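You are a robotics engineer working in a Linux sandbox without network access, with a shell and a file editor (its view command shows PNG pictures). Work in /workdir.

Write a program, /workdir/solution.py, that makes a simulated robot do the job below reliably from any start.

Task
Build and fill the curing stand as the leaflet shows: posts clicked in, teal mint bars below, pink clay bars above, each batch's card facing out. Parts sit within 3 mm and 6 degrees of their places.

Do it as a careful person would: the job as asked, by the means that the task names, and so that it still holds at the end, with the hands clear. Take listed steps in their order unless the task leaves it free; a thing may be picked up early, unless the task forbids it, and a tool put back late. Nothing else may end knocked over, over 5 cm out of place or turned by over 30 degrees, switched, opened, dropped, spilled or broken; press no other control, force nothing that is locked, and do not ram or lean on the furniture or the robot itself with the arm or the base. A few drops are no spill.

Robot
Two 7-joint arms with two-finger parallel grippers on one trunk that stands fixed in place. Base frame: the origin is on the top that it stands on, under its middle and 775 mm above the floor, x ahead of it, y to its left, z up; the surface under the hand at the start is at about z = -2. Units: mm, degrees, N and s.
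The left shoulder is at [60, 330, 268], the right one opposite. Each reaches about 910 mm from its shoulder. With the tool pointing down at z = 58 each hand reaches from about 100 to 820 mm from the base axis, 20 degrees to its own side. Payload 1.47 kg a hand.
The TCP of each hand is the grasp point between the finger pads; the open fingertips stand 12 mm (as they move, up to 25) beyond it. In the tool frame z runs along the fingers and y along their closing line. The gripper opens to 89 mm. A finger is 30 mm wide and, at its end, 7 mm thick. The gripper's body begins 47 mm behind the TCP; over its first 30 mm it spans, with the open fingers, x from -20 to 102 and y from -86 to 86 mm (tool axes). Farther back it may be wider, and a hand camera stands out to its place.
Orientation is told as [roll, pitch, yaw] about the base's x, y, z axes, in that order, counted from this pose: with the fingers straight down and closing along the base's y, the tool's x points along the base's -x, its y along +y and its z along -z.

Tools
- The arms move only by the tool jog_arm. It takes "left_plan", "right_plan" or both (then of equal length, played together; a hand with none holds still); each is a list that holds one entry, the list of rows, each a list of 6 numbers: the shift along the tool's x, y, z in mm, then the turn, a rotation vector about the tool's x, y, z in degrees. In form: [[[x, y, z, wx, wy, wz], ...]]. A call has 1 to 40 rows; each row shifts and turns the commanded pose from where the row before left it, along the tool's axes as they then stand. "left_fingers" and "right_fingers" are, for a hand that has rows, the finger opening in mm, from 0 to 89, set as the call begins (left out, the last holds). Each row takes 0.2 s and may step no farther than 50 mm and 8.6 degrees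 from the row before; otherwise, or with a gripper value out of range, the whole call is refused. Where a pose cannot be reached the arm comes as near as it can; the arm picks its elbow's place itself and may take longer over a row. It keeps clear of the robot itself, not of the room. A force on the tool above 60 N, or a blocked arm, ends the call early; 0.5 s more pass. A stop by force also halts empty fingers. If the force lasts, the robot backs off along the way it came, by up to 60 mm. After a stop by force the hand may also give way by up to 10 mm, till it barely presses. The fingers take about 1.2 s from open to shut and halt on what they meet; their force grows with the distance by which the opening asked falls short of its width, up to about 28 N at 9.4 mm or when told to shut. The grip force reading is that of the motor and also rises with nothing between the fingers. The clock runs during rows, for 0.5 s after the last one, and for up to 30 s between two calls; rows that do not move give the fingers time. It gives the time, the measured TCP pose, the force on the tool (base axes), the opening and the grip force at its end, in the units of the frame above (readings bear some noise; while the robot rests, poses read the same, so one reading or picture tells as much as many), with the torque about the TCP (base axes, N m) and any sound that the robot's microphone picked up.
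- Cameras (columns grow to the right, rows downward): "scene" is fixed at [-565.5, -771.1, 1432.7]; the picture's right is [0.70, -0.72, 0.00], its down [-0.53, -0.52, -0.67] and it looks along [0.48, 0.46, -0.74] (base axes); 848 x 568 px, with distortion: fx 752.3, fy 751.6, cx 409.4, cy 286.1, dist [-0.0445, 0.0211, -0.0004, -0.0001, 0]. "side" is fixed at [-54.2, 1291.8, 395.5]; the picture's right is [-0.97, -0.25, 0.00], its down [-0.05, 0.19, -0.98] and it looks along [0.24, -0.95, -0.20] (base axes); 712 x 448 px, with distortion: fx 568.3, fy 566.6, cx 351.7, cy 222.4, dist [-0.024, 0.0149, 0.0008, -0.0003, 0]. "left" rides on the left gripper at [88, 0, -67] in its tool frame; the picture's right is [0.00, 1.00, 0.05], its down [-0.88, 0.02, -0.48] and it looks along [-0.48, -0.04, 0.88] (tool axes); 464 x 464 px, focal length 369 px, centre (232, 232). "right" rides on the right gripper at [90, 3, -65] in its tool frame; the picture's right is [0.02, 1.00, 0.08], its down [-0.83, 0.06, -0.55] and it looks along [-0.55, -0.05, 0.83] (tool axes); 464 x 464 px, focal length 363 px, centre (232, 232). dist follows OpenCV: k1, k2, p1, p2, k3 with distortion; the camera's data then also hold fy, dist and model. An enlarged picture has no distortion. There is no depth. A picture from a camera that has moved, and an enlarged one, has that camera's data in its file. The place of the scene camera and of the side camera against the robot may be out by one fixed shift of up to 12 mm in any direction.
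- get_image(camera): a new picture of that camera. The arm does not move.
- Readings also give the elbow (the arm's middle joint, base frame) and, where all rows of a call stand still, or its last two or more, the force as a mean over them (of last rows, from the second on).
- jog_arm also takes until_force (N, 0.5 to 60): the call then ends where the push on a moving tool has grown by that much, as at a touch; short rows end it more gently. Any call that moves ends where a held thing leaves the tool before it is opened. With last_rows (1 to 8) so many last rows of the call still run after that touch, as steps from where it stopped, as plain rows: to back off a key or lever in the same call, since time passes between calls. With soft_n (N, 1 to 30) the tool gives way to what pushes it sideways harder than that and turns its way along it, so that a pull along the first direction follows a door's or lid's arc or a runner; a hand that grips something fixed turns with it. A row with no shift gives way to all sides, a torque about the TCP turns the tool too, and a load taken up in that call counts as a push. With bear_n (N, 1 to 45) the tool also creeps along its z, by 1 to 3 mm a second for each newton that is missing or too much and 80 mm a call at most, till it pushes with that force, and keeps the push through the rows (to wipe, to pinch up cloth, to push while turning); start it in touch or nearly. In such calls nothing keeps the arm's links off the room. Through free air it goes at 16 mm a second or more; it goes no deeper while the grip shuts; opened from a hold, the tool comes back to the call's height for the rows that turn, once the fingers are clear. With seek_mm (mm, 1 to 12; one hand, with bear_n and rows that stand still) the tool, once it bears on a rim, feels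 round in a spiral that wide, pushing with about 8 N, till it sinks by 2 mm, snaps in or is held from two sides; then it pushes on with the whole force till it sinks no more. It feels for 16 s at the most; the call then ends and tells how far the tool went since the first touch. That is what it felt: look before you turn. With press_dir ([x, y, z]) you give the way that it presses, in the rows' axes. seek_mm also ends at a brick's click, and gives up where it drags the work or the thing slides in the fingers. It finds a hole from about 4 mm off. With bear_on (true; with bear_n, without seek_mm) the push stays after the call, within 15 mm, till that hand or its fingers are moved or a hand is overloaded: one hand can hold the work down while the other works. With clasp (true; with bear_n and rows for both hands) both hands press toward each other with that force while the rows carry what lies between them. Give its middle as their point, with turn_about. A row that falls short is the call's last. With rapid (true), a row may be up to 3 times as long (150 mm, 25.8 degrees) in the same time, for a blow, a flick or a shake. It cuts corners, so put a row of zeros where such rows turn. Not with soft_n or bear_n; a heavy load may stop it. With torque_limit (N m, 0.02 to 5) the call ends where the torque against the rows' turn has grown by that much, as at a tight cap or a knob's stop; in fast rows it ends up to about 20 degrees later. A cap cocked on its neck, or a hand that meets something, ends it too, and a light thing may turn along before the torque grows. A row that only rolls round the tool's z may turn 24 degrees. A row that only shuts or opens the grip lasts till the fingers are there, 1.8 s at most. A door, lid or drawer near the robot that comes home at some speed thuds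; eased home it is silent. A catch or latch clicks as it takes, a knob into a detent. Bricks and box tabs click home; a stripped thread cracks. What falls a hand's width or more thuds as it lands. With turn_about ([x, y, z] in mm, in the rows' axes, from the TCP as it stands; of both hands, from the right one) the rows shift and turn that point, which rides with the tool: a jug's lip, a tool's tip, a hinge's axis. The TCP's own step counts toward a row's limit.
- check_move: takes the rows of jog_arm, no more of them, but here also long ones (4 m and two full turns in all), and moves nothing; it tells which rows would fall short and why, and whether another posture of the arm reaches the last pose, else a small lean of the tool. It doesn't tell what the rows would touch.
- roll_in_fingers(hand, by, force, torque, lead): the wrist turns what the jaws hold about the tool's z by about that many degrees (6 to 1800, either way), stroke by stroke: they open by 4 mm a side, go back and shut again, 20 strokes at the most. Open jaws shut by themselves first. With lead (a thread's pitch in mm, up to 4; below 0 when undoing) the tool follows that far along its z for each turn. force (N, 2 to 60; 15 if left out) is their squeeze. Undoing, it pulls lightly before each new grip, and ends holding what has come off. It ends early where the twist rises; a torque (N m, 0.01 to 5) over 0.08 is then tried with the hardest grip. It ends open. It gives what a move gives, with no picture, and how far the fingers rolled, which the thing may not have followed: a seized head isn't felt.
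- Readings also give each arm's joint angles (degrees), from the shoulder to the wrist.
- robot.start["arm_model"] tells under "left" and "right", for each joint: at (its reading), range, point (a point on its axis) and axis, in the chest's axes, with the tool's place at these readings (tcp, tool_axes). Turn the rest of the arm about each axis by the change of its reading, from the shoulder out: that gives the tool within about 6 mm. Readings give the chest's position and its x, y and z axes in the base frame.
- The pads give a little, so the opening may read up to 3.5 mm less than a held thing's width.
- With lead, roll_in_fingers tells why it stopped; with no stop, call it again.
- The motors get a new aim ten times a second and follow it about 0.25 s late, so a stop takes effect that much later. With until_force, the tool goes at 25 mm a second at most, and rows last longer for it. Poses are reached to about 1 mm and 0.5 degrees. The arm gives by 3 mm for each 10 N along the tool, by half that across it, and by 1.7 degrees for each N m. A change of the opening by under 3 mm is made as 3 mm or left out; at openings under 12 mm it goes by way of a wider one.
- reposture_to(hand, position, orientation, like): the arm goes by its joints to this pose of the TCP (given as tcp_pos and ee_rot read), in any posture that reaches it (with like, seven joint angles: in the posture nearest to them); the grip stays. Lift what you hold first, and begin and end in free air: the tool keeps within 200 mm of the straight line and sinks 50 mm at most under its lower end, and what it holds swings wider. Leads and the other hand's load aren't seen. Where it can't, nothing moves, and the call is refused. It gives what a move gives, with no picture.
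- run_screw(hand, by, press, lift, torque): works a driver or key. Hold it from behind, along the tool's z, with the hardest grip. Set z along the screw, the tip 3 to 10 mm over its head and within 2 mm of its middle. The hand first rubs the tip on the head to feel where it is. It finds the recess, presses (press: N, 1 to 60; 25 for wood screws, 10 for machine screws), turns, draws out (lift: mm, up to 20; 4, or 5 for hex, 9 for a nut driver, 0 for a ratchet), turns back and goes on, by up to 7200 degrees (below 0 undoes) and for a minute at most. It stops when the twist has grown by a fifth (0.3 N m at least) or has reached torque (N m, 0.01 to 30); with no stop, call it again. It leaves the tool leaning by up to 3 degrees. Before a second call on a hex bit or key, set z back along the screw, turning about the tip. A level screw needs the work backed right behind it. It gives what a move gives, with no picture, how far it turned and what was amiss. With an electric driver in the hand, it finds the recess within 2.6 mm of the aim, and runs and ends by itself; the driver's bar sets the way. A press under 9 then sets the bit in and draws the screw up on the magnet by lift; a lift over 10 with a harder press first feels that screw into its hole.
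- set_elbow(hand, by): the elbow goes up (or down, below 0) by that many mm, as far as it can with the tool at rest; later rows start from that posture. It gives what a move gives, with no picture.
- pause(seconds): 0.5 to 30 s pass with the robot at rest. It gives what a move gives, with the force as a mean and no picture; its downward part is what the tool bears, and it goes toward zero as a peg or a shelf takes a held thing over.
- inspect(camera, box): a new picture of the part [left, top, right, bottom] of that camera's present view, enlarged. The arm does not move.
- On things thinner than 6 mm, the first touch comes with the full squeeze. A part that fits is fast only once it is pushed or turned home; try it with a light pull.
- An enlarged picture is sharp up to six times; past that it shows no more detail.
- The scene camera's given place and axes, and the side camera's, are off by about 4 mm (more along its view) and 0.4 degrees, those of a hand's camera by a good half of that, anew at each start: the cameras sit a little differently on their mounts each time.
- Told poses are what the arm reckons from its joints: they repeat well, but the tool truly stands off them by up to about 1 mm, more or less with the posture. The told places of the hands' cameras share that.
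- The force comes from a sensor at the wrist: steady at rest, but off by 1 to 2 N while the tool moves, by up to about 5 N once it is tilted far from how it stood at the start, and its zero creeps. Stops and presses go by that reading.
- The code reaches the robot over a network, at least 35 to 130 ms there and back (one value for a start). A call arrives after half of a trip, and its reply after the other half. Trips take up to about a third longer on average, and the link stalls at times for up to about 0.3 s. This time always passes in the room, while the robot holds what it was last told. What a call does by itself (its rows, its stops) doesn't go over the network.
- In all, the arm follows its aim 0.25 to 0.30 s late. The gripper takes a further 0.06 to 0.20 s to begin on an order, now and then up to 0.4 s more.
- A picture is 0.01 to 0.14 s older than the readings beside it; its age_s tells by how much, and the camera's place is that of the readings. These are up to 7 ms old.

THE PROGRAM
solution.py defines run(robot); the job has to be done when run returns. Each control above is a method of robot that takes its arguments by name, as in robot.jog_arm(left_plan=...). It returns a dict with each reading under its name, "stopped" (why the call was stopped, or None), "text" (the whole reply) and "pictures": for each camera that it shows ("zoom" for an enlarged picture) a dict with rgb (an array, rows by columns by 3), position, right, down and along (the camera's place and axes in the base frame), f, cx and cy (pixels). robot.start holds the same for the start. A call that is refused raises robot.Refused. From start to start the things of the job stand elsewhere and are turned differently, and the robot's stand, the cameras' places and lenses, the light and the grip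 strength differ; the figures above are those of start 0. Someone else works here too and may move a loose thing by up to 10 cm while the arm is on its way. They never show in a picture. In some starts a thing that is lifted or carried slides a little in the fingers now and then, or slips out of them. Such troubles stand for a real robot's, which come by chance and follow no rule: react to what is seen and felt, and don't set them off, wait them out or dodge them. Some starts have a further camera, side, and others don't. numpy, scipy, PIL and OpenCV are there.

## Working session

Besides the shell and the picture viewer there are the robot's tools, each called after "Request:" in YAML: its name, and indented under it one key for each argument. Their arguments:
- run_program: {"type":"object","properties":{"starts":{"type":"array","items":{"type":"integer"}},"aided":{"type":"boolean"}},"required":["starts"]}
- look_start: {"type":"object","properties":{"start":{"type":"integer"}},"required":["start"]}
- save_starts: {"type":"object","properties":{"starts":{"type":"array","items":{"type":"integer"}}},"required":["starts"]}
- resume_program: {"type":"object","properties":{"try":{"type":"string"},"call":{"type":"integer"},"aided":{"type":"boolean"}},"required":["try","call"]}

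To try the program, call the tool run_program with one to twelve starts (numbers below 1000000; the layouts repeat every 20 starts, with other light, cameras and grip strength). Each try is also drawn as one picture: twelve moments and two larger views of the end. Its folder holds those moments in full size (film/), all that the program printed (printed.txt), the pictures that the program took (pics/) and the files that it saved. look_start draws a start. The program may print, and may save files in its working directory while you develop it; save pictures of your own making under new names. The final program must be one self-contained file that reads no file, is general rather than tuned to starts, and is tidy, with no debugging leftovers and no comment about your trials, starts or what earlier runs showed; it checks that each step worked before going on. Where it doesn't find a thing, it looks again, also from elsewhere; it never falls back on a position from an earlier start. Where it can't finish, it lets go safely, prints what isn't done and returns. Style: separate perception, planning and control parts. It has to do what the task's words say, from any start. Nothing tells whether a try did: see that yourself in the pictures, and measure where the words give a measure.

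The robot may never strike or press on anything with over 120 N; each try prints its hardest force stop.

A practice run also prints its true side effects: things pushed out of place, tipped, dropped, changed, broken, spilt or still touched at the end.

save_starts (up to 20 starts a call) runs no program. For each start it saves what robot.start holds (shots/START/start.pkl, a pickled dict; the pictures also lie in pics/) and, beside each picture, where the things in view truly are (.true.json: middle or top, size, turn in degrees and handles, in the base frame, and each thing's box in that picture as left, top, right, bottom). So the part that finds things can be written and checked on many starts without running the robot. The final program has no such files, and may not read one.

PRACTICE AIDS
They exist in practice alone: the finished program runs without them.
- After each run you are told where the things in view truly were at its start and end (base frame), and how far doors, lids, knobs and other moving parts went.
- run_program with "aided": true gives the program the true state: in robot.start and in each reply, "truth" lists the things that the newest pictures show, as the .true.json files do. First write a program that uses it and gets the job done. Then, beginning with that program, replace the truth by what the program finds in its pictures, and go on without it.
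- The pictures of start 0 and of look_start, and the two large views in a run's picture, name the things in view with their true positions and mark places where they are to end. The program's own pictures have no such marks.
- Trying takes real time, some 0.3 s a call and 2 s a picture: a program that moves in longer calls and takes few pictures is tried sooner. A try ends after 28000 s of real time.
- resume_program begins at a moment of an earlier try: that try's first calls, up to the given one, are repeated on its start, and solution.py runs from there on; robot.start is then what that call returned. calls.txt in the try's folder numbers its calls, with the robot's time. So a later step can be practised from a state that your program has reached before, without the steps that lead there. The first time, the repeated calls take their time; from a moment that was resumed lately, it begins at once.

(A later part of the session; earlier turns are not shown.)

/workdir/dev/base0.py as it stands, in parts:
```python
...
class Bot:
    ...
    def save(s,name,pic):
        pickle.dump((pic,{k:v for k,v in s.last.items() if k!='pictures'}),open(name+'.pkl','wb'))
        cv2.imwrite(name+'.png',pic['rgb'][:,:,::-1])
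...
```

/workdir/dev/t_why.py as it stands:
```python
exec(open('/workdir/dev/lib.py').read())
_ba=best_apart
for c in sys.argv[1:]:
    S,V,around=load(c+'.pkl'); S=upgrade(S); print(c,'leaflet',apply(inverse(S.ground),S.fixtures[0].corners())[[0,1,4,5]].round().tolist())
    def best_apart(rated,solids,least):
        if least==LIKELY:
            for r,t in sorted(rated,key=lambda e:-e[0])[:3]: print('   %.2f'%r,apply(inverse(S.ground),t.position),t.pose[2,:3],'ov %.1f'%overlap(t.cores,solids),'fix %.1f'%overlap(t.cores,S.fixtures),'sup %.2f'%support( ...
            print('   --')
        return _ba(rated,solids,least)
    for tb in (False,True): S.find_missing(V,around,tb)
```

```bash
cd /workdir && grep -A4 "^DRAW [a-z]* \(bar\|shelf\)" runs/*/printed.txt | grep -v "update\|saved" | cut -c6-190 | head -50; cat dev/lib.py; cat dev/x_over.py; sed -n 1,200p dev/tail_log.py
```

```text
import glob,pickle,sys,os,time
_skip=os.environ.get('SKIP','')
for _f in sorted(glob.glob('/workdir/src/*.py')):
    exec(compile(open(_f).read(),_f,'exec'))
np.set_printoptions(precision=2,suppress=True,linewidth=170)
def load_data(path):
    D=pickle.load(open(path,'rb')); mounts={}; V=[]
    for tag,hand,d in D['views']:
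        v=View.__new__(View); v.__dict__.update(d); v.mount=mounts.setdefault(hand,Mount(d['mount'])) if hand else Mount(); v.tag=tag; v.hand=hand; V.append(v)
    D['views']=V; D['mounts']=mounts; D['start']=int(path.split('start')[1].split('/')[0]); return D
def data_paths():
    d={}
    for p in sorted(glob.glob('/workdir/runs/*/data.pkl')): d[int(p.split('start')[1].split('/')[0])]=p
    return dict(sorted(d.items()))
def sheet(ims,cols,name='v/a.png',sc=1.0):
    h,w=ims[0].shape[:2]; ims=[cv2.resize(i if i.ndim==3 else np.dstack([i]*3),(int(w*sc),int(h*sc)),interpolation=cv2.INTER_AREA if sc<1 else cv2.INTER_CUBIC) for i in ims]
    while len(ims)%cols: ims.append(ims[0]*0)
    cv2.imwrite('/workdir/'+name,np.vstack([np.hstack(ims[i:i+cols]) for i in range(0,len(ims),cols)])[:,:,::-1])
def load_cal(s):
    D=load_data(data_paths()[s]); pose,scale,corr=pickle.load(open('/workdir/dev/cal.pkl','rb'))[s]
    for h in corr: D['mounts'][h].correction=corr[h]
    D['base']=Thing('base',Base(scale),'wood',pose); return D
def overlay(v,things,sc=1.0,boxes=()):
    im=cv2.resize(v.rgb,None,fx=sc,fy=sc,interpolation=cv2.INTER_CUBIC)
    for t in things:
        m=Matches(v,t,1.5)
        for q,a in zip((m.pixels+.5)*sc-.5,m.agreement()): cv2.circle(im,tuple((q*8).round().astype(int)),8,(255,255,0) if a>.5 else (255,0,255),-1,cv2.LINE_AA,3)
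    for b in boxes:
        c=(v.project(b.corners())+.5)*sc-.5
        if abs(c).max()>5000: continue
        for i in range(8):
            for k in (1,2,4):
                if not i&k: cv2.line(im,tuple((c[i]*8).astype(int)),tuple((c[i|k]*8).astype(int)),(0,160,255),1,cv2.LINE_AA,3)
    return im
View.__setstate__ = lambda v, d: v.__dict__.update(d, likenesses={})
import types as _types
_m=_types.ModuleType('sol'); _m.__dict__.update(globals()); sys.modules['sol']=_m
def load(p): return pickle.load(open(p if p.startswith('/') else glob.glob('/workdir/runs/'+p)[0],'rb'))
_st=pickle.load(open('/workdir/shots/0/start.pkl','rb')); CHAINS={h:Chain(_st['arm_model'][h],np.array(_st['chest position'])) for h in HANDS}
def upgrade(S,V=None):
    if not hasattr(S,'surroundings'):
        S.last_held={}; lo,hi=S.extent; S.table=Box.spanning(S.ground,(lo[0]+2.7,lo[1],-40),(hi[0]-2.7,hi[1],0)); (left,_),(right,back)=S.extent
        S.surroundings=[S.wall]+[Box.spanning(S.ground,(e+np.sign(e)*g,-900,-100),(3*e,back,t)) for e in (left,right) for g,t in ((42,-22),(270,160))]
        for n,b in zip(('mint card','clay card'),[b for b in S.clutter if b.size[0]>3*b.size[1] and b.size[2]<20]):
            S.last_held[n]=b.pose
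            S.clutter.remove(b); S.fixtures+=[w.moved(b.pose@shift(z=-3*S.scale[2])) for w in WaitingCard(S.scale).block_walls]
        for n in S.missing():
            if 'card' in n: S.last_held.setdefault(n,S.base.pose)
    if not hasattr(S,'cups'): S.cups=[b for b in S.clutter if b.size[2]<30]; S.clutter=[b for b in S.clutter if b.size[2]>=30]
    if not isinstance(S.last_seen,dict): S.last_seen={n:S.last_seen for n in S.missing() if S.last_seen is not None}
    S.surroundings=[Box(b.pose,b.size-[14,0,.5]) if abs(b.size[2]-78)<.1 else b for b in S.surroundings]
    return S
def experiment(robot):
    rng = np.random.default_rng(int(abs(robot.start['left_tcp_pos'][0]) * 10 + abs(robot.start['pictures']['scene']['position'][0]) * 100))
    carry = Transfer.carry; count = {}
    ODDS = globals().get('ODDS', dict(card=0.0, post=0.3, bar=0.35, shelf=0.6))
    def dropping(T, reach):
        ok = carry(T, reach); arm = T.arm; kind = T.thing.name.split()[-1]
        if ok and np.linalg.norm((origin(reach.tool) - T.scene.base.position)[:2]) < 190 and count.get(T.thing.name, 0) < 1 + (kind == 'bar') and rng.random() < ODDS[kind]:
            count[T.thing.name] = count.get(T.thing.name, 0) + 1
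            far = rng.choice([0, 8, 25]); off = np.r_[rng.normal(size=2) * far, rng.uniform(-15, 30) if far == 0 else 40]
            arm.slide(raised(arm.aim, off[2])); arm.slide(shift(*off[:2]) @ arm.aim)
            print('X DROP', T.thing.name, off, _S['calls'])
            arm.load = []
            arm.slide(arm.aim, opening=T.width + 8, rest=2); arm.slide(raised(arm.aim, 60)); arm.set_fingers(0)
            raise Slip
        return ok
    Transfer.carry = dropping
    Job.MOST_TROUBLES = 4
    _run(robot)


import pickle, time, traceback, types, zlib, base64, sys as _sys
np.set_printoptions(precision=1, suppress=True, linewidth=200)
_run = run
_S = {'n': 0, 'truth': [], 'calls': 0, 'log': [], 't': 0}
_m = types.ModuleType('sol'); _m.__dict__.update(globals()); _sys.modules['sol'] = _m
for _c in list(globals().values()):
    if isinstance(_c, type) and _c.__module__ == __name__: _c.__module__ = 'sol'
View.__getstate__ = lambda v: {k: x for k, x in v.__dict__.items() if k not in ('clear', 'smooth', 'likenesses')}
View.__setstate__ = lambda v, d: v.__dict__.update(d, likenesses={})
RESUME = None
def _overlay(v, things, screens=()):
    im = v.rgb.copy()
    for t in things:
        m = Matches(v, t, 1.5, screens)
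        for q, a in zip(m.pixels, m.agreement()): cv2.circle(im, tuple((q*8).round().astype(int)), 8, (255,255,0) if a > .5 else (255,0,255), -1, cv2.LINE_AA, 3)
    return im
def upgrade(S,V=None):
    if not hasattr(S,'surroundings'):
        S.last_held={}; lo,hi=S.extent; S.table=Box.spanning(S.ground,(lo[0]+2.7,lo[1],-40),(hi[0]-2.7,hi[1],0)); (left,_),(right,back)=S.extent
        S.surroundings=[S.wall]+[Box.spanning(S.ground,(e+np.sign(e)*g,-900,-100),(3*e,back,t)) for e in (left,right) for g,t in ((42,-22),(270,160))]
        for n,b in zip(('mint card','clay card'),[b for b in S.clutter if b.size[0]>3*b.size[1] and b.size[2]<20]):
            S.last_held[n]=b.pose
            S.clutter.remove(b); S.fixtures+=[w.moved(b.pose@shift(z=-3*S.scale[2])) for w in WaitingCard(S.scale).block_walls]
        for n in S.missing():
            if 'card' in n: S.last_held.setdefault(n,S.base.pose)
    if not hasattr(S,'cups'): S.cups=[b for b in S.clutter if b.size[2]<30]; S.clutter=[b for b in S.clutter if b.size[2]>=30]
    if not isinstance(S.last_seen,dict): S.last_seen={n:S.last_seen for n in S.missing() if S.last_seen is not None}
    S.surroundings=[Box(b.pose,b.size-[14,0,.5]) if abs(b.size[2]-78)<.1 else b for b in S.surroundings]
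    return S

def run(robot):
    g = globals(); t0 = time.time()
    state = pickle.loads(zlib.decompress(base64.b64decode(RESUME))) if RESUME else None
    if state:
        for k, v in state['start'].items(): robot.start.setdefault(k, v)
        _S['calls'] = state['call']
    for n in ('get_image', 'inspect', 'jog_arm', 'reposture_to', 'pause', 'check_move', 'set_elbow'):
        def w(f, n=n):
            def h(**k):
                try: r = f(**k)
                except robot.Refused as e:
                    _S['log'].append((_S['calls'], n, k, str(e)))
                    print('   REFUSED', n, _S['calls'], str(e)[:200]); raise
                _S['calls'] += 1
                _S['log'].append((_S['calls'], n, k, {a: b for a, b in r.items() if a != 'pictures'}))
                if 'truth' in r and n in ('get_image', 'inspect'): _S['truth'] = r['truth']
                if 'time' in r: _S['t'] = r['time']
                hd = [l for l in r['text'].split('\n') if l.startswith('heard')]
                if hd or (r.get('stopped') and 'as much as was asked' not in r['stopped']): print('   !!', n, _S['calls'], '' if 'as much as' in str(r.get('stopped')) else r.get('stopped'), hd)
                if 'seek_mm' in k: print('   seek', [l for l in r['text'].split('\n') if not l.startswith(('left', 'right', 'time', 'chest'))])
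                return r
            return h
        setattr(robot, n, w(getattr(robot, n)))
    bf = g['best_fit']; fih = g['fit_in_hand']
    def fit_in_hand(thing, view, screens, pads):
        f = fih(thing, view, screens, pads)
        return report(support(f, [view], screens), f, thing, [view], screens, None, pads)[1]
    g['fit_in_hand'] = fit_in_hand
    def best_fit(thing, views, screens, *a):
        return report(*bf(thing, views, screens, *a), thing, views, screens, *a)
    def report(r, f, thing, views, screens, *a):
        who = _sys._getframe(2).f_code.co_name
        if who in ('confirm', 'check_hold'):
            who2 = _sys._getframe(3).f_code.co_name; e = ''
            tt = [x for x in _S['truth'] if thing.name.replace(' bar', ' soap') in x['name'] and 'centre' in x]
            if tt and len(views) == 1 and thing.name != 'post':
                c = apply(f.pose, np.array({'upper shelf': [0,-8,10.5], 'post': [0,0,-40.5]}.get(f.name, [0,0,21*('card' in f.name)]))*f.shape.scale)
                x = min(tt, key=lambda x: np.linalg.norm(c-x['centre'])); e = 'err %s tilt %s' % (c-x['centre'], x['tilt'])
            _S['n'] += 1
            print('   fit%d' % _S['n'], who2, thing.name, len(views), '%.2f' % r, step_between(thing.pose, f.pose), e)
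            if len(views) == 1 and who2 != 'update':
                cv2.imwrite('f%03d.jpg' % _S['n'], _overlay(views[0], [f], screens)[:, :, ::-1])
                pickle.dump((views, thing, screens, a), open('f%03d.pkl' % _S['n'], 'wb'))
        return r, f
    g['best_fit'] = best_fit
    sty = g['staying']
    def staying(thing, views, screens):
        r = sty(thing, views, screens); f = _sys._getframe(1)
        if f.f_code.co_name == 'is_between_fingers': print('   close', thing.name, '%.2f' % r, 'needed %.2f' % f.f_locals['needed'], 'LOW' * int(r <= f.f_locals['needed']))
        return r
    g['staying'] = staying
    prs = g['press']
    def press(arm, force, done):
        n = len(_S['log']); prs(arm, force, done)
        F = np.array([r[arm.hand + '_force'] for _, _, _, r in _S['log'][n:]])
        print('   press', len(F), 'Fz %.0f side %.0f' % (F[:, 2].max(), np.linalg.norm(F[:, :2], axis=1).max()), done())
    g['press'] = press
    ft = g['fit']
    def fit(thing, views, spread, *a, **k):
        f = ft(thing, views, spread, *a, **k)
        if spread is ARM_ERROR: print('   rack', step_between(thing.pose, f.pose), '%.2f' % support(f, views, a[-1]))
        return f
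    g['fit'] = fit
    def wrapm(cls, n, before=None, after=None):
        f = getattr(cls, n)
        def h(self, *a, **k):
            if before: before(self, *a, **k)
            r = f(self, *a, **k)
            if after: after(self, r, *a, **k)
            return r
        setattr(cls, n, h)
    wrapm(Transfer, 'take', lambda s, *a, **k: print('TAKE', s.thing.name, s.arm.hand, s.thing.position.round(), 'w%.0f slant %.0f cost %.1f' % (s.width, slant(s.picking.reach.tool), s.picking.cost), 'call', _S['calls'], 't', _S['t'], 'real %.0f' % (time.time()-t0)))
    drw = g['draw']
    def draw(pilot, st, needed):
        t = st.thing; print('DRAW', t.name, st.hand, t.middle, '>', t.at(st.goal).middle, 'turn %.0f slant %.0f' % (wrap(heading(st.goal[:3,0])-heading(t.pose[:3,0])), slant(st.reach.tool)), 'call', _S['calls'], 't', _S['t']); drw(pilot, st, needed)
    g['draw'] = draw
    def snap(job, *a, **k):
        pickle.dump(dict(scene=job.scene, busy=job.busy_hand, call=_S['calls'], mounts=[a.mount.correction for a in job.rig.arms], joints=[a.joints for a in job.rig.arms],
                         start={k: v for k, v in robot.start.items() if k in ('arm_model', 'chest position')}), open('state%04d.pkl' % _S['calls'], 'wb'))
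    wrapm(Job, 'step', snap)
    def sl(s, r, pose, *a, **k):
        if 'until_force' in k and r['stopped']: print('   touch', _sys._getframe(2).f_code.co_name, 'rest', (origin(s.pose)-origin(pose)), 'F', s.force, 'w', s.opening)
        elif not s.is_at(pose, 2.5) and 'bear_n' not in k and _sys._getframe(2).f_code.co_name != 'press': print('   OFF', _sys._getframe(2).f_code.co_name, _S['calls'], step_between(pose, s.pose), s.joints, s.force)
    wrapm(Arm, 'slide', None, sl)
    def rt(s, r, start, goal, shape, *a):
        if r is None or len(r) > 3:
            _S['n'] += 1; print('   ROUTE r%03d' % _S['n'], r and len(r), start, goal); pickle.dump((s, start, goal, shape), open('r%03d.pkl' % _S['n'], 'wb'))
    wrapm(Space, 'route', None, rt)
    wrapm(Trouble, '__init__', lambda s, *a: print('   TROUBLE', _S['calls'], *a))
    for k, f in list(SEATING.items()):
        def h(arm, thing, held, tool, depth, *a, f=f):
            r = f(arm, thing, held, tool, depth, *a); print('   seat', r, step_between(tool, arm.pose), 'F', arm.force); return r
        SEATING[k] = h
    def fb(s, views, around=None, tumbled=False):
        if not tumbled and _S.get('sv'):
            _S['n'] += 1; print('  saved s%03d' % _S['n']); pickle.dump((s, views, around), open('s%03d.pkl' % _S['n'], 'wb'))
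        elif not tumbled: pickle.dump((s, views, around), open('survey.pkl', 'wb'))
        _S['sv'] = 1
    wrapm(Scene, 'find_missing', fb, lambda s, r, views, around=None, tumbled=False: print('  searched', len(views), around, tumbled, 'missing', s.missing()))
    wrapm(Lookout, 'get_to_know', None, lambda s, sc: print('SCENE', sc.scale.round(3).tolist(), sc.base.position, [step_between(np.eye(4), a.mount.correction) for a in s.rig.arms], len(sc.clutter), 'real %.0f' % (time.time()-t0)))
    if state:
        def known(s):
            for arm, c in zip(s.rig.arms, state['mounts']): arm.mount.correction = c
            _S['sv'] = 1; s.pilot.adopt(upgrade(state['scene'])); return state['scene']
        Lookout.get_to_know = known
    try: g.get('experiment', _run)(robot)
    except Exception: traceback.print_exc(file=_sys.stdout)
    if _S['truth']:
        tt = {}
        for _, n, _, r in _S['log'][-40:]:
            for x in (r.get('truth') or [] if not isinstance(r, str) else []): tt[x['name']] = x
        for x in robot.get_image(camera='scene').get('truth') or []: tt[x['name']] = x
        print('TILTS', [(k, x['tilt']) for k, x in tt.items()])
    pickle.dump(_S['log'], open('log.pkl', 'wb'))
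    print(' ' * 3000)
```

```bash
cd /workdir && sed -n 1,260p src/22_parts.py
```

```text
@dataclass
class Edges:
    """Points on edges. On an outline, outward leads away from the part; elsewhere it is zero."""
    points: np.ndarray
    tangents: np.ndarray
    outward: np.ndarray

    @classmethod
    def join(cls, pieces):
        columns = zip(np.empty((3, 0, 3)), *(vars(piece).values() for piece in pieces))
        return cls(*map(np.concatenate, columns))

    @classmethod
    def line(cls, start, end, outward=(0, 0, 0), spacing=4.0):
        count = max(2, round(np.linalg.norm(end - start) / spacing))
        points = start + (end - start) * (np.arange(count)[:, None] + 0.8) / (count + 0.6)
        return cls(points, np.tile(unit(end - start), (count, 1)), np.tile(outward, (count, 1)))

    @classmethod
    def circle(cls, centre, radius, count=20):
        angles = np.arange(count) * 2 * np.pi / count
        spokes = np.c_[np.cos(angles), np.sin(angles), np.zeros(count)]
        return cls(centre + radius * spokes, np.cross(EZ, spokes), 0 * spokes)

    @classmethod
    def top_of(cls, box, spacing=4.0):
        corners = box.corners()[[1, 3, 7, 5]]
        return cls.join([cls.line(corners[i - 1], corners[i], spacing=spacing) for i in range(4)])

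    @classmethod
    def of_box(cls, box, eye, rounding=0.0, spacing=4.0, creases=True):
        """The edges that an eye sees of a cuboid with rounded edges."""
        eye, half, pieces = apply(inverse(box.pose), eye), box.size / 2 - rounding, []
        for along, first, second in ((EX, EY, EZ), (EY, EZ, EX), (EZ, EX, EY)):
            for a, b in itertools.product((first, -first), (second, -second)):
                middle = (a + b) * half
                faces_seen = sum((eye - middle) @ face > rounding for face in (a, b))
                outward = unit(np.cross(along, eye - middle)) * (faces_seen == 1)
                outward *= np.sign(outward @ (a + b))
                if faces_seen == 1 or (faces_seen == 2 and creases):
                    middle = middle + rounding * (outward if faces_seen == 1 else unit(a + b))
                    ends = apply(box.pose, [middle - along * half, middle + along * half])
                    pieces.append(cls.line(*ends, box.pose[:3, :3] @ outward, spacing))
        return cls.join(pieces)


def lattice(xs, ys, zs):
    return np.array(list(itertools.product(xs, ys, zs)), float)


@dataclass
class Pinch:
    """A way to hold a part: where the fingertips meet it and along which line they close.

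    The part is so wide there, and it reaches so far below that point.
    """
    point: np.ndarray
    axis: np.ndarray
    width: float
    cost: float
    below: float = np.inf


class Shape:
    """A part as it is drawn, stretched by the scale that is measured on the stand."""
    SOLIDS = []
    PERCH, HEADROOM = 0.0, 90.0
    RESTING = np.array([8.0, 8.0, 0.7, 0.1, 0.1, 10.0])
    SYMMETRIES = LOOKALIKES = [np.eye(4)]
    FREE_STANCES = []

    def __init__(self, scale):
        self.scale = scale
        self.boxes = [self.box(*corners) for corners in self.SOLIDS]

    def box(self, low, high):
        return Box.spanning(np.eye(4), low * self.scale, high * self.scale)

    def circle(self, centre, radius, count=20):
        return Edges.circle(centre * self.scale, radius * self.scale[0], count)

    @property
    def cores(self):
        """The cuboids that no other part reaches into."""
        return self.boxes

    @cached_property
    def probes(self):
        """Points just inside and just outside of the part."""
        inside = np.concatenate([box.grown(-3.0).surface(22) for box in self.boxes])
        outside = np.concatenate([box.grown(4.0).surface(30) for box in self.boxes])
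        return inside, outside[np.min([box.distance(outside) for box in self.boxes], 0) > 3.9]

    def lookalikes(self, pose):
        """The poses that a rough search cannot tell from this one."""
        return [pose @ turned for turned in self.LOOKALIKES]

    def lifted(self, pose):
        """The pose that a part at this one has once the fingers have shut on it."""
        return pose

    def underside(self, pose):
        return min(apply(pose, box.corners())[:, 2].min() for box in self.boxes)


class Bar(Shape):
    """A soap bar on its long edge, with x across its thickness."""
    HEIGHT = 55.0
    SOLIDS = [((-12.5, -35, -HEIGHT / 2), (12.5, 35, HEIGHT / 2))]
    SYMMETRIES = [np.eye(4), turn(x=180), turn(y=180), turn(z=180)]
    STANCES = [(stance, range(0, 180, 9)) for stance in (np.eye(4), turn(y=90), turn(x=90))]
    FREE_STANCES = [(stance, range(0, 180, 30)) for stance in (np.eye(4), turn(x=90), turn(y=90))]

    def edges(self, eye):
        return Edges.of_box(self.boxes[0], eye, rounding=2.0)

    def pinches(self, up):
        size = self.boxes[0].size
        for axis, width in zip(np.eye(3), size):
            aside = unit(np.cross(up, axis))
            farthest, half_height = max(abs(aside) @ size / 2 - 15, 9), abs(up) @ size / 2
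            for along, rise in itertools.product((0, farthest, -farthest), (0, half_height - 15)):
                yield Pinch(along * aside + rise * up, axis, width, abs(along) / 12 + rise / 12, half_height + rise)


class Post(Shape):
    """A round post, from its shoulder down, with the pin above."""
    RADIUS, LENGTH, PIN_RADIUS, PIN_LENGTH = 8.0, 100.0, 4.8, 19.0
    SOLIDS = [((-7.2, -7.2, -LENGTH), (7.2, 7.2, 0)), ((-4.3, -4.3, 0), (4.3, 4.3, PIN_LENGTH))]
    SYMMETRIES = [turn(z=angle) for angle in range(0, 360, 30)]
    CUP = np.array([(-20, -20, 0), (20, 20, 16)])
    PERCH, HEADROOM = 4.0, 160.0
    STANCES = [(np.eye(4), [0])] + [(turn(y=lean), range(0, 360, step)) for lean, step in ((9, 30), (18, 12), (26, 12), (90, 6))]
    FREE_STANCES = [(np.eye(4), [0]), (turn(y=90), range(0, 360, 90))]

    def edges(self, eye):
        across = unit(np.cross(eye, EZ))
        pieces = [self.circle((0, 0, 0), self.RADIUS), self.circle((0, 0, self.PIN_LENGTH), 2.8, 10),
                  self.circle((0, 0, 1.2 - self.LENGTH), self.RADIUS)]
        for side in (across, -across):
            for radius, low, high in ((self.RADIUS, -self.LENGTH, 0), (self.PIN_RADIUS, 0, 15.7)):
                ends = (radius * side + np.outer([low, high], EZ)) * self.scale
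                pieces.append(Edges.line(*ends, side))
        return Edges.join(pieces)

    def lookalikes(self, pose):
        end_over_end = turn_about((self.PIN_LENGTH - self.LENGTH) / 2 * self.scale * EZ, x=180)
        return [pose] if pose[2, 2] > 0.87 else [pose, pose @ end_over_end]

    def pinches(self, up):
        first, across, radius = unit(np.cross(EZ, up + 1e-6 * EX)), up * [1, 1, 0], self.RADIUS * self.scale[0]
        lean = max(np.linalg.norm(across), 0.1)
        for angle, down in itertools.product(range(0, 180, 15), (27, 45, 63)):
            yield Pinch(-down * EZ - (radius - 2.5) * across, apply(turn(z=angle), first), 2 * radius,
                        down / 18 - 1.5, radius / lean - radius + 2.5)

    @cached_property
    def screens(self):
        return [Box(box.pose, box.size * [0.85, 0.85, 1]) for box in self.boxes]

    @cached_property
    def probes(self):
        heights = np.arange(-80, 0, 15)
        around = np.r_[lattice((-13, 13), [0], heights), lattice([0], (-13, 13), heights), lattice((-9, 9), (-9, 9), [14, 27])]
        return lattice([0], [0], np.arange(-82, 15, 8)) * self.scale, around * self.scale


class Card(Shape):
    """A card above the middle of its lower edge, printed on the side toward -y."""
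    WIDTH, HEIGHT = 60.0, 42.0
    SOLIDS = [((-WIDTH / 2, -1.05, 0), (WIDTH / 2, 1.05, HEIGHT))]
    RESTING = np.array([1.0, 0.5, 0.7, 4.0, 0.3, 0.4])
    STANCES = [(np.eye(4), range(0, 180, 3))]
    LOOKALIKES = [turn_about(pivot, x=lean) for pivot in [HEIGHT * EZ] for lean in (0, 20, -20)]
    FLIPS = [(0, 0, 0), (0, 0, 180)]
    COLOURED, PALEST = lattice(range(-24, 25, 3), [-1], range(18, 36, 3)), 0.15

    def edges(self, eye):
        edges = Edges.of_box(self.boxes[0], eye, spacing=3.0)
        return Edges(edges.points, edges.tangents, 0 * edges.outward)

    def pinches(self, up):
        for bite, cost in ((13, 0.0), (9, 1.5)):
            yield Pinch((self.HEIGHT * self.scale[2] - bite) * EZ, EY, self.boxes[0].size[1], cost)

    @cached_property
    def probes(self):
        along = np.arange(-26, 27, 4)
        beside = np.r_[lattice(along[::2], (-8, 8), [self.HEIGHT]), lattice((-42, -37, 37, 42), [0], [self.HEIGHT])]
        return lattice(along, [0], [self.HEIGHT]) * self.scale, beside * self.scale


class WaitingCard(Card):
    """A card in the block that it waits in."""
    SOLIDS = Card.SOLIDS + [((-36, -8, -4), (36, 8, 10))]
    RESTING = np.array([8.0, 8.0, 0.7, 3.0, 0.1, 10.0])
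    LOOKALIKES = Shape.LOOKALIKES

    def edges(self, eye):
        return Edges.join([super().edges(eye), Edges.top_of(self.boxes[1])])

    @cached_property
    def block_walls(self):
        return [self.box((-36, side * 1.8, -4), (36, side * 8, 10)) for side in (1, -1)]


class LyingCard(Card):
    """A card that has fallen over. Its lower half has less white print on the colour."""
    RESTING, LOOKALIKES = Shape.RESTING, Shape.LOOKALIKES
    STANCES = [(turn(x=lean), range(0, span, 6)) for lean, span in ((90, 180), (68, 360))]
    FLIPS = Card.FLIPS + [(180, 0, 0), (0, 180, 0)]
    COLOURED, PALEST = lattice(range(-24, 25, 2), [-1], range(6, 20, 2)), 0.1
    RISE, BITE = 32.0, 13.0

    def edges(self, eye):
        return Edges.of_box(self.boxes[0], eye, spacing=3.0, creases=False)

    def lifted(self, pose):
        """One finger raises the upper edge and takes it along a little."""
        side = np.sign(pose[2, 1])
        flat = level_pose(origin(pose) + 17.3 * EZ, heading(pose[:3, 0])) @ turn(x=90 * side) @ shift(z=-20.5)
        return flat @ turn_about((self.HEIGHT * self.scale[2] - self.BITE) * EZ, x=-self.RISE * side)

    def pinches(self, up):
        """At an upper corner, which has to overhang the table."""
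        width, thickness, height = self.boxes[0].size
        for side, covered in itertools.product((1, -1), range(12, 25)):
            yield Pinch(np.array([side * ((width + PAD_WIDTH) / 2 - covered), 0, height - self.BITE]), EY, thickness,
                        (24 - covered) / 3)

    @cached_property
    def probes(self):
        rim = np.r_[lattice((-35, 35), [0], (5, 21, 37)), lattice((-24, -8, 8, 24), [0], (-5, 47))]
        return lattice(np.linspace(-26, 26, 5), [0], np.linspace(4, 38, 4)) * self.scale, rim * self.scale


class Rack(Shape):
    """Two rails with six pockets, and a card holder at the front, toward -y."""
    POCKET_FLOOR, POCKET_DEPTH = 12.0, 9.0
    SLOT_FLOOR, SLOT_MOUTH, SLOT_LINE, SLOT_LENGTH = 4.0, 14.0, -50.0, 61.6
    POCKETS = np.arange(-110.0, 111.0, 44.0)
    CORNERS = lattice((-150, 150), (30, -30), [0])
    SOLIDS = [((-138, 18, 0), (138, 42, 21)), ((-138, -42, 0), (138, -18, 21)), ((-36, -58, 0), (36, -42, 14))]

    @cached_property
    def dividers(self):
        return [self.box((max(x - 6.7, -136.1), side * 18, 12), (min(x + 6.7, 136.1), side * 35.8, 21.15))
                for x in np.arange(-132, 133, 44) for side in (1, -1)]

    @cached_property
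    def fences(self):
        return [self.box((-138, side * 37.2, 12), (138, side * 40.5, 20.2)) for side in (1, -1)]

    @cached_property
    def rails(self):
        return [self.box((-138, side * 18, 0), (138, side * 42, 12)) for side in (1, -1)]

    @cached_property
    def slot(self):
        return self.box((-self.SLOT_LENGTH / 2, self.SLOT_LINE - 1.8, self.SLOT_FLOOR),
```

```bash
cd /workdir && python3 - <<'E'
from PIL import Image
import glob
ims=[]
for s in (200,207,214):
    f=sorted(glob.glob(f'runs/043_start{s}/film/*'))[-1]; im=Image.open(f); print(f,im.size); ims.append(im)
W=ims[0].size[0];H=ims[0].size[1]
s=Image.new('RGB',(W*2,H*2))
for k,i in enumerate(ims): s.paste(i,((k%2)*W,(k//2)*H))
s=s.resize((1400,int(1400*H/W))); s.save('v/a.png')
E
for s in 200 207 214; do ls runs/043_start$s | grep '^s' | tr '\n' ' '; echo; done
```

```text
runs/043_start200/film/11_761s.png (640, 400)
runs/043_start207/film/11_816s.png (640, 400)
runs/043_start214/film/11_547s.png (640, 400)
s027.pkl s046.pkl s059.pkl s069.pkl s088.pkl s108.pkl solution.py state0094.pkl state0112.pkl state0129.pkl state0146.pkl state0164.pkl state0185.pkl state0284.pkl state0306.pkl state0374.pkl state0393.pkl survey.pkl 
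s007.pkl s026.pkl s034.pkl s055.pkl s074.pkl s082.pkl s101.pkl s109.pkl s128.pkl s136.pkl s155.pkl solution.py state0089.pkl state0106.pkl state0123.pkl state0191.pkl state0219.pkl state0234.pkl state0249.pkl state0269.pkl state0320.pkl state0370.pkl state0420.pkl survey.pkl 
s026.pkl s035.pkl s043.pkl solution.py state0095.pkl state0114.pkl state0135.pkl state0150.pkl state0165.pkl state0183.pkl state0219.pkl state0249.pkl state0286.pkl survey.pkl 
```

View /workdir/v/a.png

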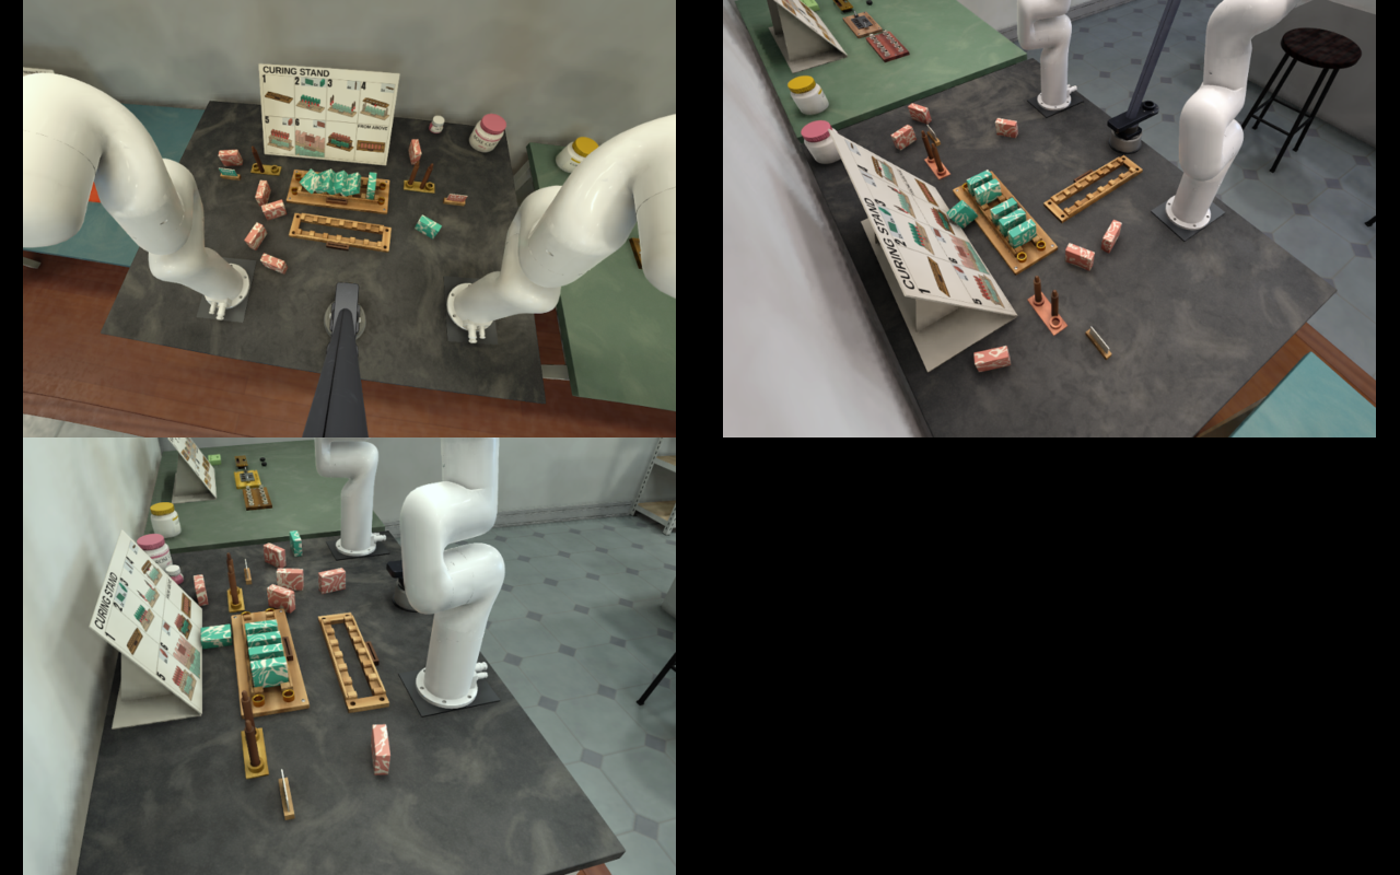

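```bash
cd /workdir && python3 dev/t_why.py 043_start207/s007 043_start207/s026 2>&1 | tail -30; cat src/33_search.py | sed -n 1,218p
```

```text
043_start207/s007 leaflet [[-277.0, 115.0, 1.0], [-265.0, 299.0, 335.0], [220.0, 80.0, 1.0], [233.0, 264.0, 335.0]]
   --
   0.06 [-108.01   -1.55   53.39] [ 0.02 -0.08  1.  ] ov 3.0 fix -30.0 sup 0.12
   0.06 [-17.57  -0.36  53.02] [-0.04  0.01  1.  ] ov 1.5 fix -30.0 sup 0.12
   0.04 [-64.11   1.34  49.83] [0.01 0.01 1.  ] ov 4.1 fix -30.0 sup 0.11
   --
043_start207/s026 leaflet [[-277.0, 115.0, 1.0], [-265.0, 299.0, 335.0], [220.0, 80.0, 1.0], [233.0, 264.0, 335.0]]
   --
   0.09 [-110.86   -1.43   54.72] [ 0.1  -0.02  0.99] ov 0.5 fix -30.0 sup 0.17
   0.06 [-18.68   0.67  54.71] [-0.08  0.08  0.99] ov 2.4 fix -30.0 sup 0.12
   0.06 [23.09  3.39 55.5 ] [-0.05  0.07  1.  ] ov 3.7 fix -30.0 sup 0.11
   --
# ======================================================================================
# Perception: searching for things
# ======================================================================================

class Volume:
    """A grid of points in a cuboid, each with the mean of what the views say about it."""
    SPACING = np.array([3.0, 3.0, 4.0])

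    def __init__(self, views, opinion, area):
        self.frame = area.pose @ shift(*-area.size / 2) @ np.diag([*self.SPACING, 1])
        self.to_cells = np.linalg.inv(self.frame)
        counts = (area.size / self.SPACING).astype(int) + 1
        sums = np.zeros((*counts[::-1], 2), np.float32)
        for view in views:
            weight = view.clear * view.cover([area.grown(8)])
            picture = np.dstack([cv2.GaussianBlur(opinion(view.colours()), (0, 0), 1.0) * weight, weight])
            matrix = view.matrix @ self.frame
            for level, layer in enumerate(sums if weight.any() else []):
                plane = np.c_[matrix[:, :2], matrix[:, 2] * level + matrix[:, 3]]
                layer += cv2.warpPerspective(picture, plane, counts[:2], flags=cv2.INTER_LINEAR | cv2.WARP_INVERSE_MAP)
        self.values, self.seen = sums.T
        np.divide(self.values, self.seen, out=self.values, where=self.seen > 1)

    def at(self, points):
        cells = np.rint(apply(self.to_cells, points)).astype(int)
        inside = ((cells >= 0) & (cells < self.values.shape)).all(-1)
        return inside * self.values[tuple(np.moveaxis(cells * inside[..., None], -1, 0))]

    @cached_property
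    def filled(self):
        return apply(self.frame, np.argwhere(self.values > 0.3))

    def empty(self, boxes):
        """No guess will start from inside these cuboids."""
        for box in boxes:
            self.filled = self.filled[box.distance(self.filled) > 0]

    def guesses(self, shape, turns, floor=None):
        """Poses at which the shape fills the volume and stands out, best first. With a floor, it rests on that."""
        inside, outside = shape.probes
        found = []
        for turned in turns:
            within, around = apply(turned, inside), apply(turned, outside)
            spots = np.concatenate([self.filled - probe for probe in within[[0, -1]]])
            if floor is None:
                spots = spots[::1 + len(spots) // 800]
            else:
                height = floor - shape.underside(turned)
                spots = spots[abs(spots[:, 2] - height) <= self.SPACING[2] / 2] * [1, 1, 0] + height * EZ
            for every in (len(within) // 4, 1):
                fill = self.at(spots[:, None] + within[every // 2::every]).mean(1)
                spots, fill = spots[fill > 0.35], fill[fill > 0.35]
            scores = fill - 0.6 * self.at(spots[:, None] + around).mean(1)
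            while len(scores) and scores.max() > 0.55:
                best = spots[scores.argmax()]
                found.append((scores.max(), shift(*best) @ turned))
                apart = np.linalg.norm(spots - best, axis=1) > 18
                spots, scores = spots[apart], scores[apart]
        poses = []
        for _, pose in sorted(found, key=lambda entry: -entry[0]):
            if all(np.linalg.norm(origin(pose) - origin(other)) > 16 for other in poses):
                poses.append(pose)
        return poses

    def score(self, thing):
        within, around = (self.at(apply(thing.pose, probes)).mean() for probes in thing.shape.probes)
        return within - 0.6 * around


def overlap(boxes, others):
    """How deep two sets of cuboids reach into each other; below zero they are apart."""
    return -Obstacles(others).gaps(np.eye(4), boxes)[0]


LIKELY, SURE = 0.8, 1.0
ANY_TURNS = np.array([turn(*vector) for vector in Rotation.random(1600, random_state=0).as_rotvec(degrees=True)])


def search(kind, views, area, floor, scene, most):
    """Up to so many things of a kind in the area: standing on the floor or, with no floor, in a seat or lying anyhow."""
    solids = scene.screens()
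    volume = Volume(views, lambda colours: colours.evidence(kind.colour), area)
    if floor is None:
        volume.values *= volume.seen > 1.5
        spreads, groups, seats = (LOOSE,), np.array_split(ANY_TURNS, 8), scene.seats(kind.name)
    else:
        spreads, seats = (kind.shape.RESTING, LOOSE), []
        groups = [[turn(z=yaw) @ stance for yaw in yaws] for stance, yaws in kind.shape.STANCES]
    volume.empty(solids)
    rated = []
    for poses in itertools.chain([[seat.pose for seat in seats]], (volume.guesses(kind.shape, turns, floor) for turns in groups)):
        poses = (pose for pose in poses if overlap(kind.at(pose).cores, solids) < 9 and scene.bears(kind.at(pose), slack=10))
        sighted = [(pose, [view for view in views if in_sight(kind.at(pose), view, solids) > 0.2])
                   for pose in itertools.islice(poses, 20)]
        sighted.sort(key=lambda entry: (len(entry[1]) < 2, -volume.score(kind.at(entry[0]))))
        for pose, near in [(alike, near) for pose, near in sighted[:2 * most + 1] for alike in kind.shape.lookalikes(pose)]:
            rating, thing = best_fit(kind.at(pose), near, solids, spreads)
            if 0.4 < rating < 0.65 and len(near) > 1:
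                rating, thing = best_fit(thing, near, solids, spreads)
            if scene.bears(thing):
                rated.append((rating + 0.4 * volume.score(thing) - 0.3 / max(len(near), 1) ** 2, thing))
        if len(best_apart(rated, solids, SURE)) >= most:
            break
    return best_apart(rated, solids, LIKELY)[:most]


def best_apart(rated, solids, least):
    """The things that are rated well enough, best first, without those that reach into a better one."""
    found = []
    for rating, thing in sorted(rated, key=lambda entry: -entry[0]):
        if rating > least and overlap(thing.cores, solids + [box for other in found for box in other.boxes]) < 4:
            found.append(thing)
    return found


def read_card(card, views, screens, former=None):
    """The batch that a card is seen to be printed for, and its pose. Where the print is hidden, a former pose decides."""
    faces, reds = [], [view.colours().redness for view in views]
    for flip in card.shape.FLIPS:
        pose = card.pose @ turn_about(origin(card.shape.boxes[0].pose), *flip)
        points, total, redness = apply(pose, card.shape.COLOURED * card.shape.scale), 0.0, 0.0
        for view, red in zip(views, reds):
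            facing = max(unit(origin(pose) - view.eye) @ pose[:3, 1] - 0.15, 0)
            weights = facing * view.shows(points) * ~hidden(view.eye, points, screens)
            redness += weights @ view.sample(red, view.project(points))
            total += weights.sum()
        as_before = 0.0 if former is None else 0.005 * pose[:3, 0] @ former[:3, 0]
        faces.append(((abs(redness) - card.shape.PALEST * total) / (total + 1) + as_before, redness, pose))
    coloured, redness, pose = max(faces, key=lambda face: face[0])
    return ("clay" if redness > 0 else "mint") if coloured > 0.006 else None, pose


def find_base(views):
    """The rough place and scale of the base on the top that the robot stands on, or None."""
    volume = Volume(views, lambda colours: colours.evidence("wood"), Box.spanning(np.eye(4), (50, -750, 0), (900, 750, 9)))
    solid = ndimage.uniform_filter(volume.values[:, :, 1], 35)
    cells = np.argwhere(solid > max(solid.max() - 0.25, 0.3))[::2]
    spots = apply(volume.frame, np.c_[cells, np.full(len(cells), 2.2)])
    best, base = 0.8, None
    for size in np.arange(0.78, 1.2, 0.04) if len(spots) else []:
        shape = Base(np.array([size, size, 1]))
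        for yaw in range(-180, 0, 3):
            within, around = (volume.at(spots[:, None] + apply(turn(z=yaw), probes)).mean(1) for probes in shape.probes)
            scores = within - 0.6 * around
            if scores.max() > best:
                best, base = scores.max(), Thing("base", shape, "wood", level_pose(spots[scores.argmax()], yaw))
    return base


def measure_brink(views, frame, roughly):
    """How far the table top reaches along the x of a frame on it."""
    brink = Thing("brink", Brink(), "table", frame @ shift(x=roughly))
    return step_between(frame, fit(brink, views, np.array([10, 0.01, 0.01, 0.01, 0.01, 0.01]), None, (16, 8, 4, 2)).pose)[0]


def find_table(views, ground):
    """The table top as a slab, square to the frame on it under the base."""
    half = np.array([900.0, 750.0, 0.0])
    bare = Volume(views, lambda colours: colours.table, Box(ground, 2 * half))
    light = Volume(views, lambda colours: colours.light, Box(ground, 2 * half))
    unseen = bare.seen[:, :, 0] < 0.9
    xs, ys = (np.arange(count) * 3.0 - start for count, start in zip(unseen.shape, half))

    def edge(places, share, least):
        beyond = places[(places > least) & (share.filled(0) < 0.4)]
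        return beyond.min(initial=places.max())

    shares = np.ma.array(bare.values[:, :, 0], mask=unseen)
    across = shares[:, abs(ys + 50) < 280].mean(1)
    left, right = (side * measure_brink(views, ground @ turn(z=90 - 90 * side), edge(side * xs, across, 450)) for side in (-1, 1))
    inner = (xs > left) & (xs < right)
    profile = np.ma.median(np.ma.array(light.values[:, :, 0], mask=unseen)[inner & (abs(xs) > 330)], axis=0).filled(9)
    rise = ndimage.gaussian_filter1d(np.minimum(profile, 0.6), 1.5, order=1)
    rise = rise * (ys > 250)
    back = ys[np.argmax(rise > 0.4 * rise.max())]
    return Box.spanning(ground, (left, -edge(-ys, shares[inner].mean(0), 350), -40), (right, back, 0))


def find_leaflet(views, ground):
    """Cuboids around the leaflet, which leans back behind the base."""
    paper = Volume(views, lambda colours: colours.white, Box.spanning(ground, (-450, 20, 0), (450, 330, 240)))
    xs, lines = np.arange(-420.0, 421.0, 3.0), []
    for yaw, back in itertools.product(range(-12, 13), range(70, 260, 3)):
        frame = ground @ shift(y=back) @ turn(z=yaw)
        behind, before = (paper.at(apply(frame, lattice(xs, [y], [0]))) for y in (4, -4))
        lines.append(((behind - before).sum(), frame))
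    foot = max(lines, key=lambda line: line[0])[1]
    sheets = []
    for lean in range(8, 39):
        white = paper.at(apply(foot @ turn(x=-lean), lattice(xs, [0], range(20, 220, 8)))).reshape(len(xs), -1).mean(1)
        sheets.append(((np.diff(white) ** 2).sum(), lean, white))
    _, lean, white = max(sheets, key=lambda sheet: sheet[0])
    labels, _ = ndimage.label(ndimage.binary_closing(white > 0.55, np.ones(31)))
    if not labels.any():
        return []
    left, right = xs[labels == np.bincount(labels[labels > 0]).argmax()][[0, -1]]
    return [Box.spanning(foot @ turn(x=-lean), (left - 5, -2, 0), (right + 5, 110, 0.78 * (right - left)))]


def find_clutter(views, area, known):
    """Cuboids around whatever stands in the area besides the known things."""
    volume = Volume(views, lambda colours: cv2.morphologyEx(colours.table, cv2.MORPH_OPEN, np.ones((7, 7))), area)
    solid = (volume.seen > 1.9) & (volume.values * volume.seen < 0.6)
    columns = solid[:, :, 8:14].all(2)
    cells = np.argwhere(columns)
    for level in (5, 40):
        points = apply(volume.frame, np.c_[cells, np.full(len(cells), level)])
        columns[tuple(cells.T)] &= Obstacles(known).distances(points).min(1) > 14
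    labels, count = ndimage.label(ndimage.binary_opening(columns, np.ones((6, 6))))
    boxes = []
    for label in range(1, count + 1):
        cells = np.argwhere(labels == label)
        levels = 8 + np.cumprod(solid[labels == label][:, 8:].mean(0) > 0.15).sum()
        low, high = np.r_[cells.min(0) - 3, 0] * volume.SPACING, np.r_[cells.max(0) + 3, levels + 2] * volume.SPACING
        boxes.append(Box.spanning(area.pose @ shift(*-area.size / 2), low, high))
    return boxes
```

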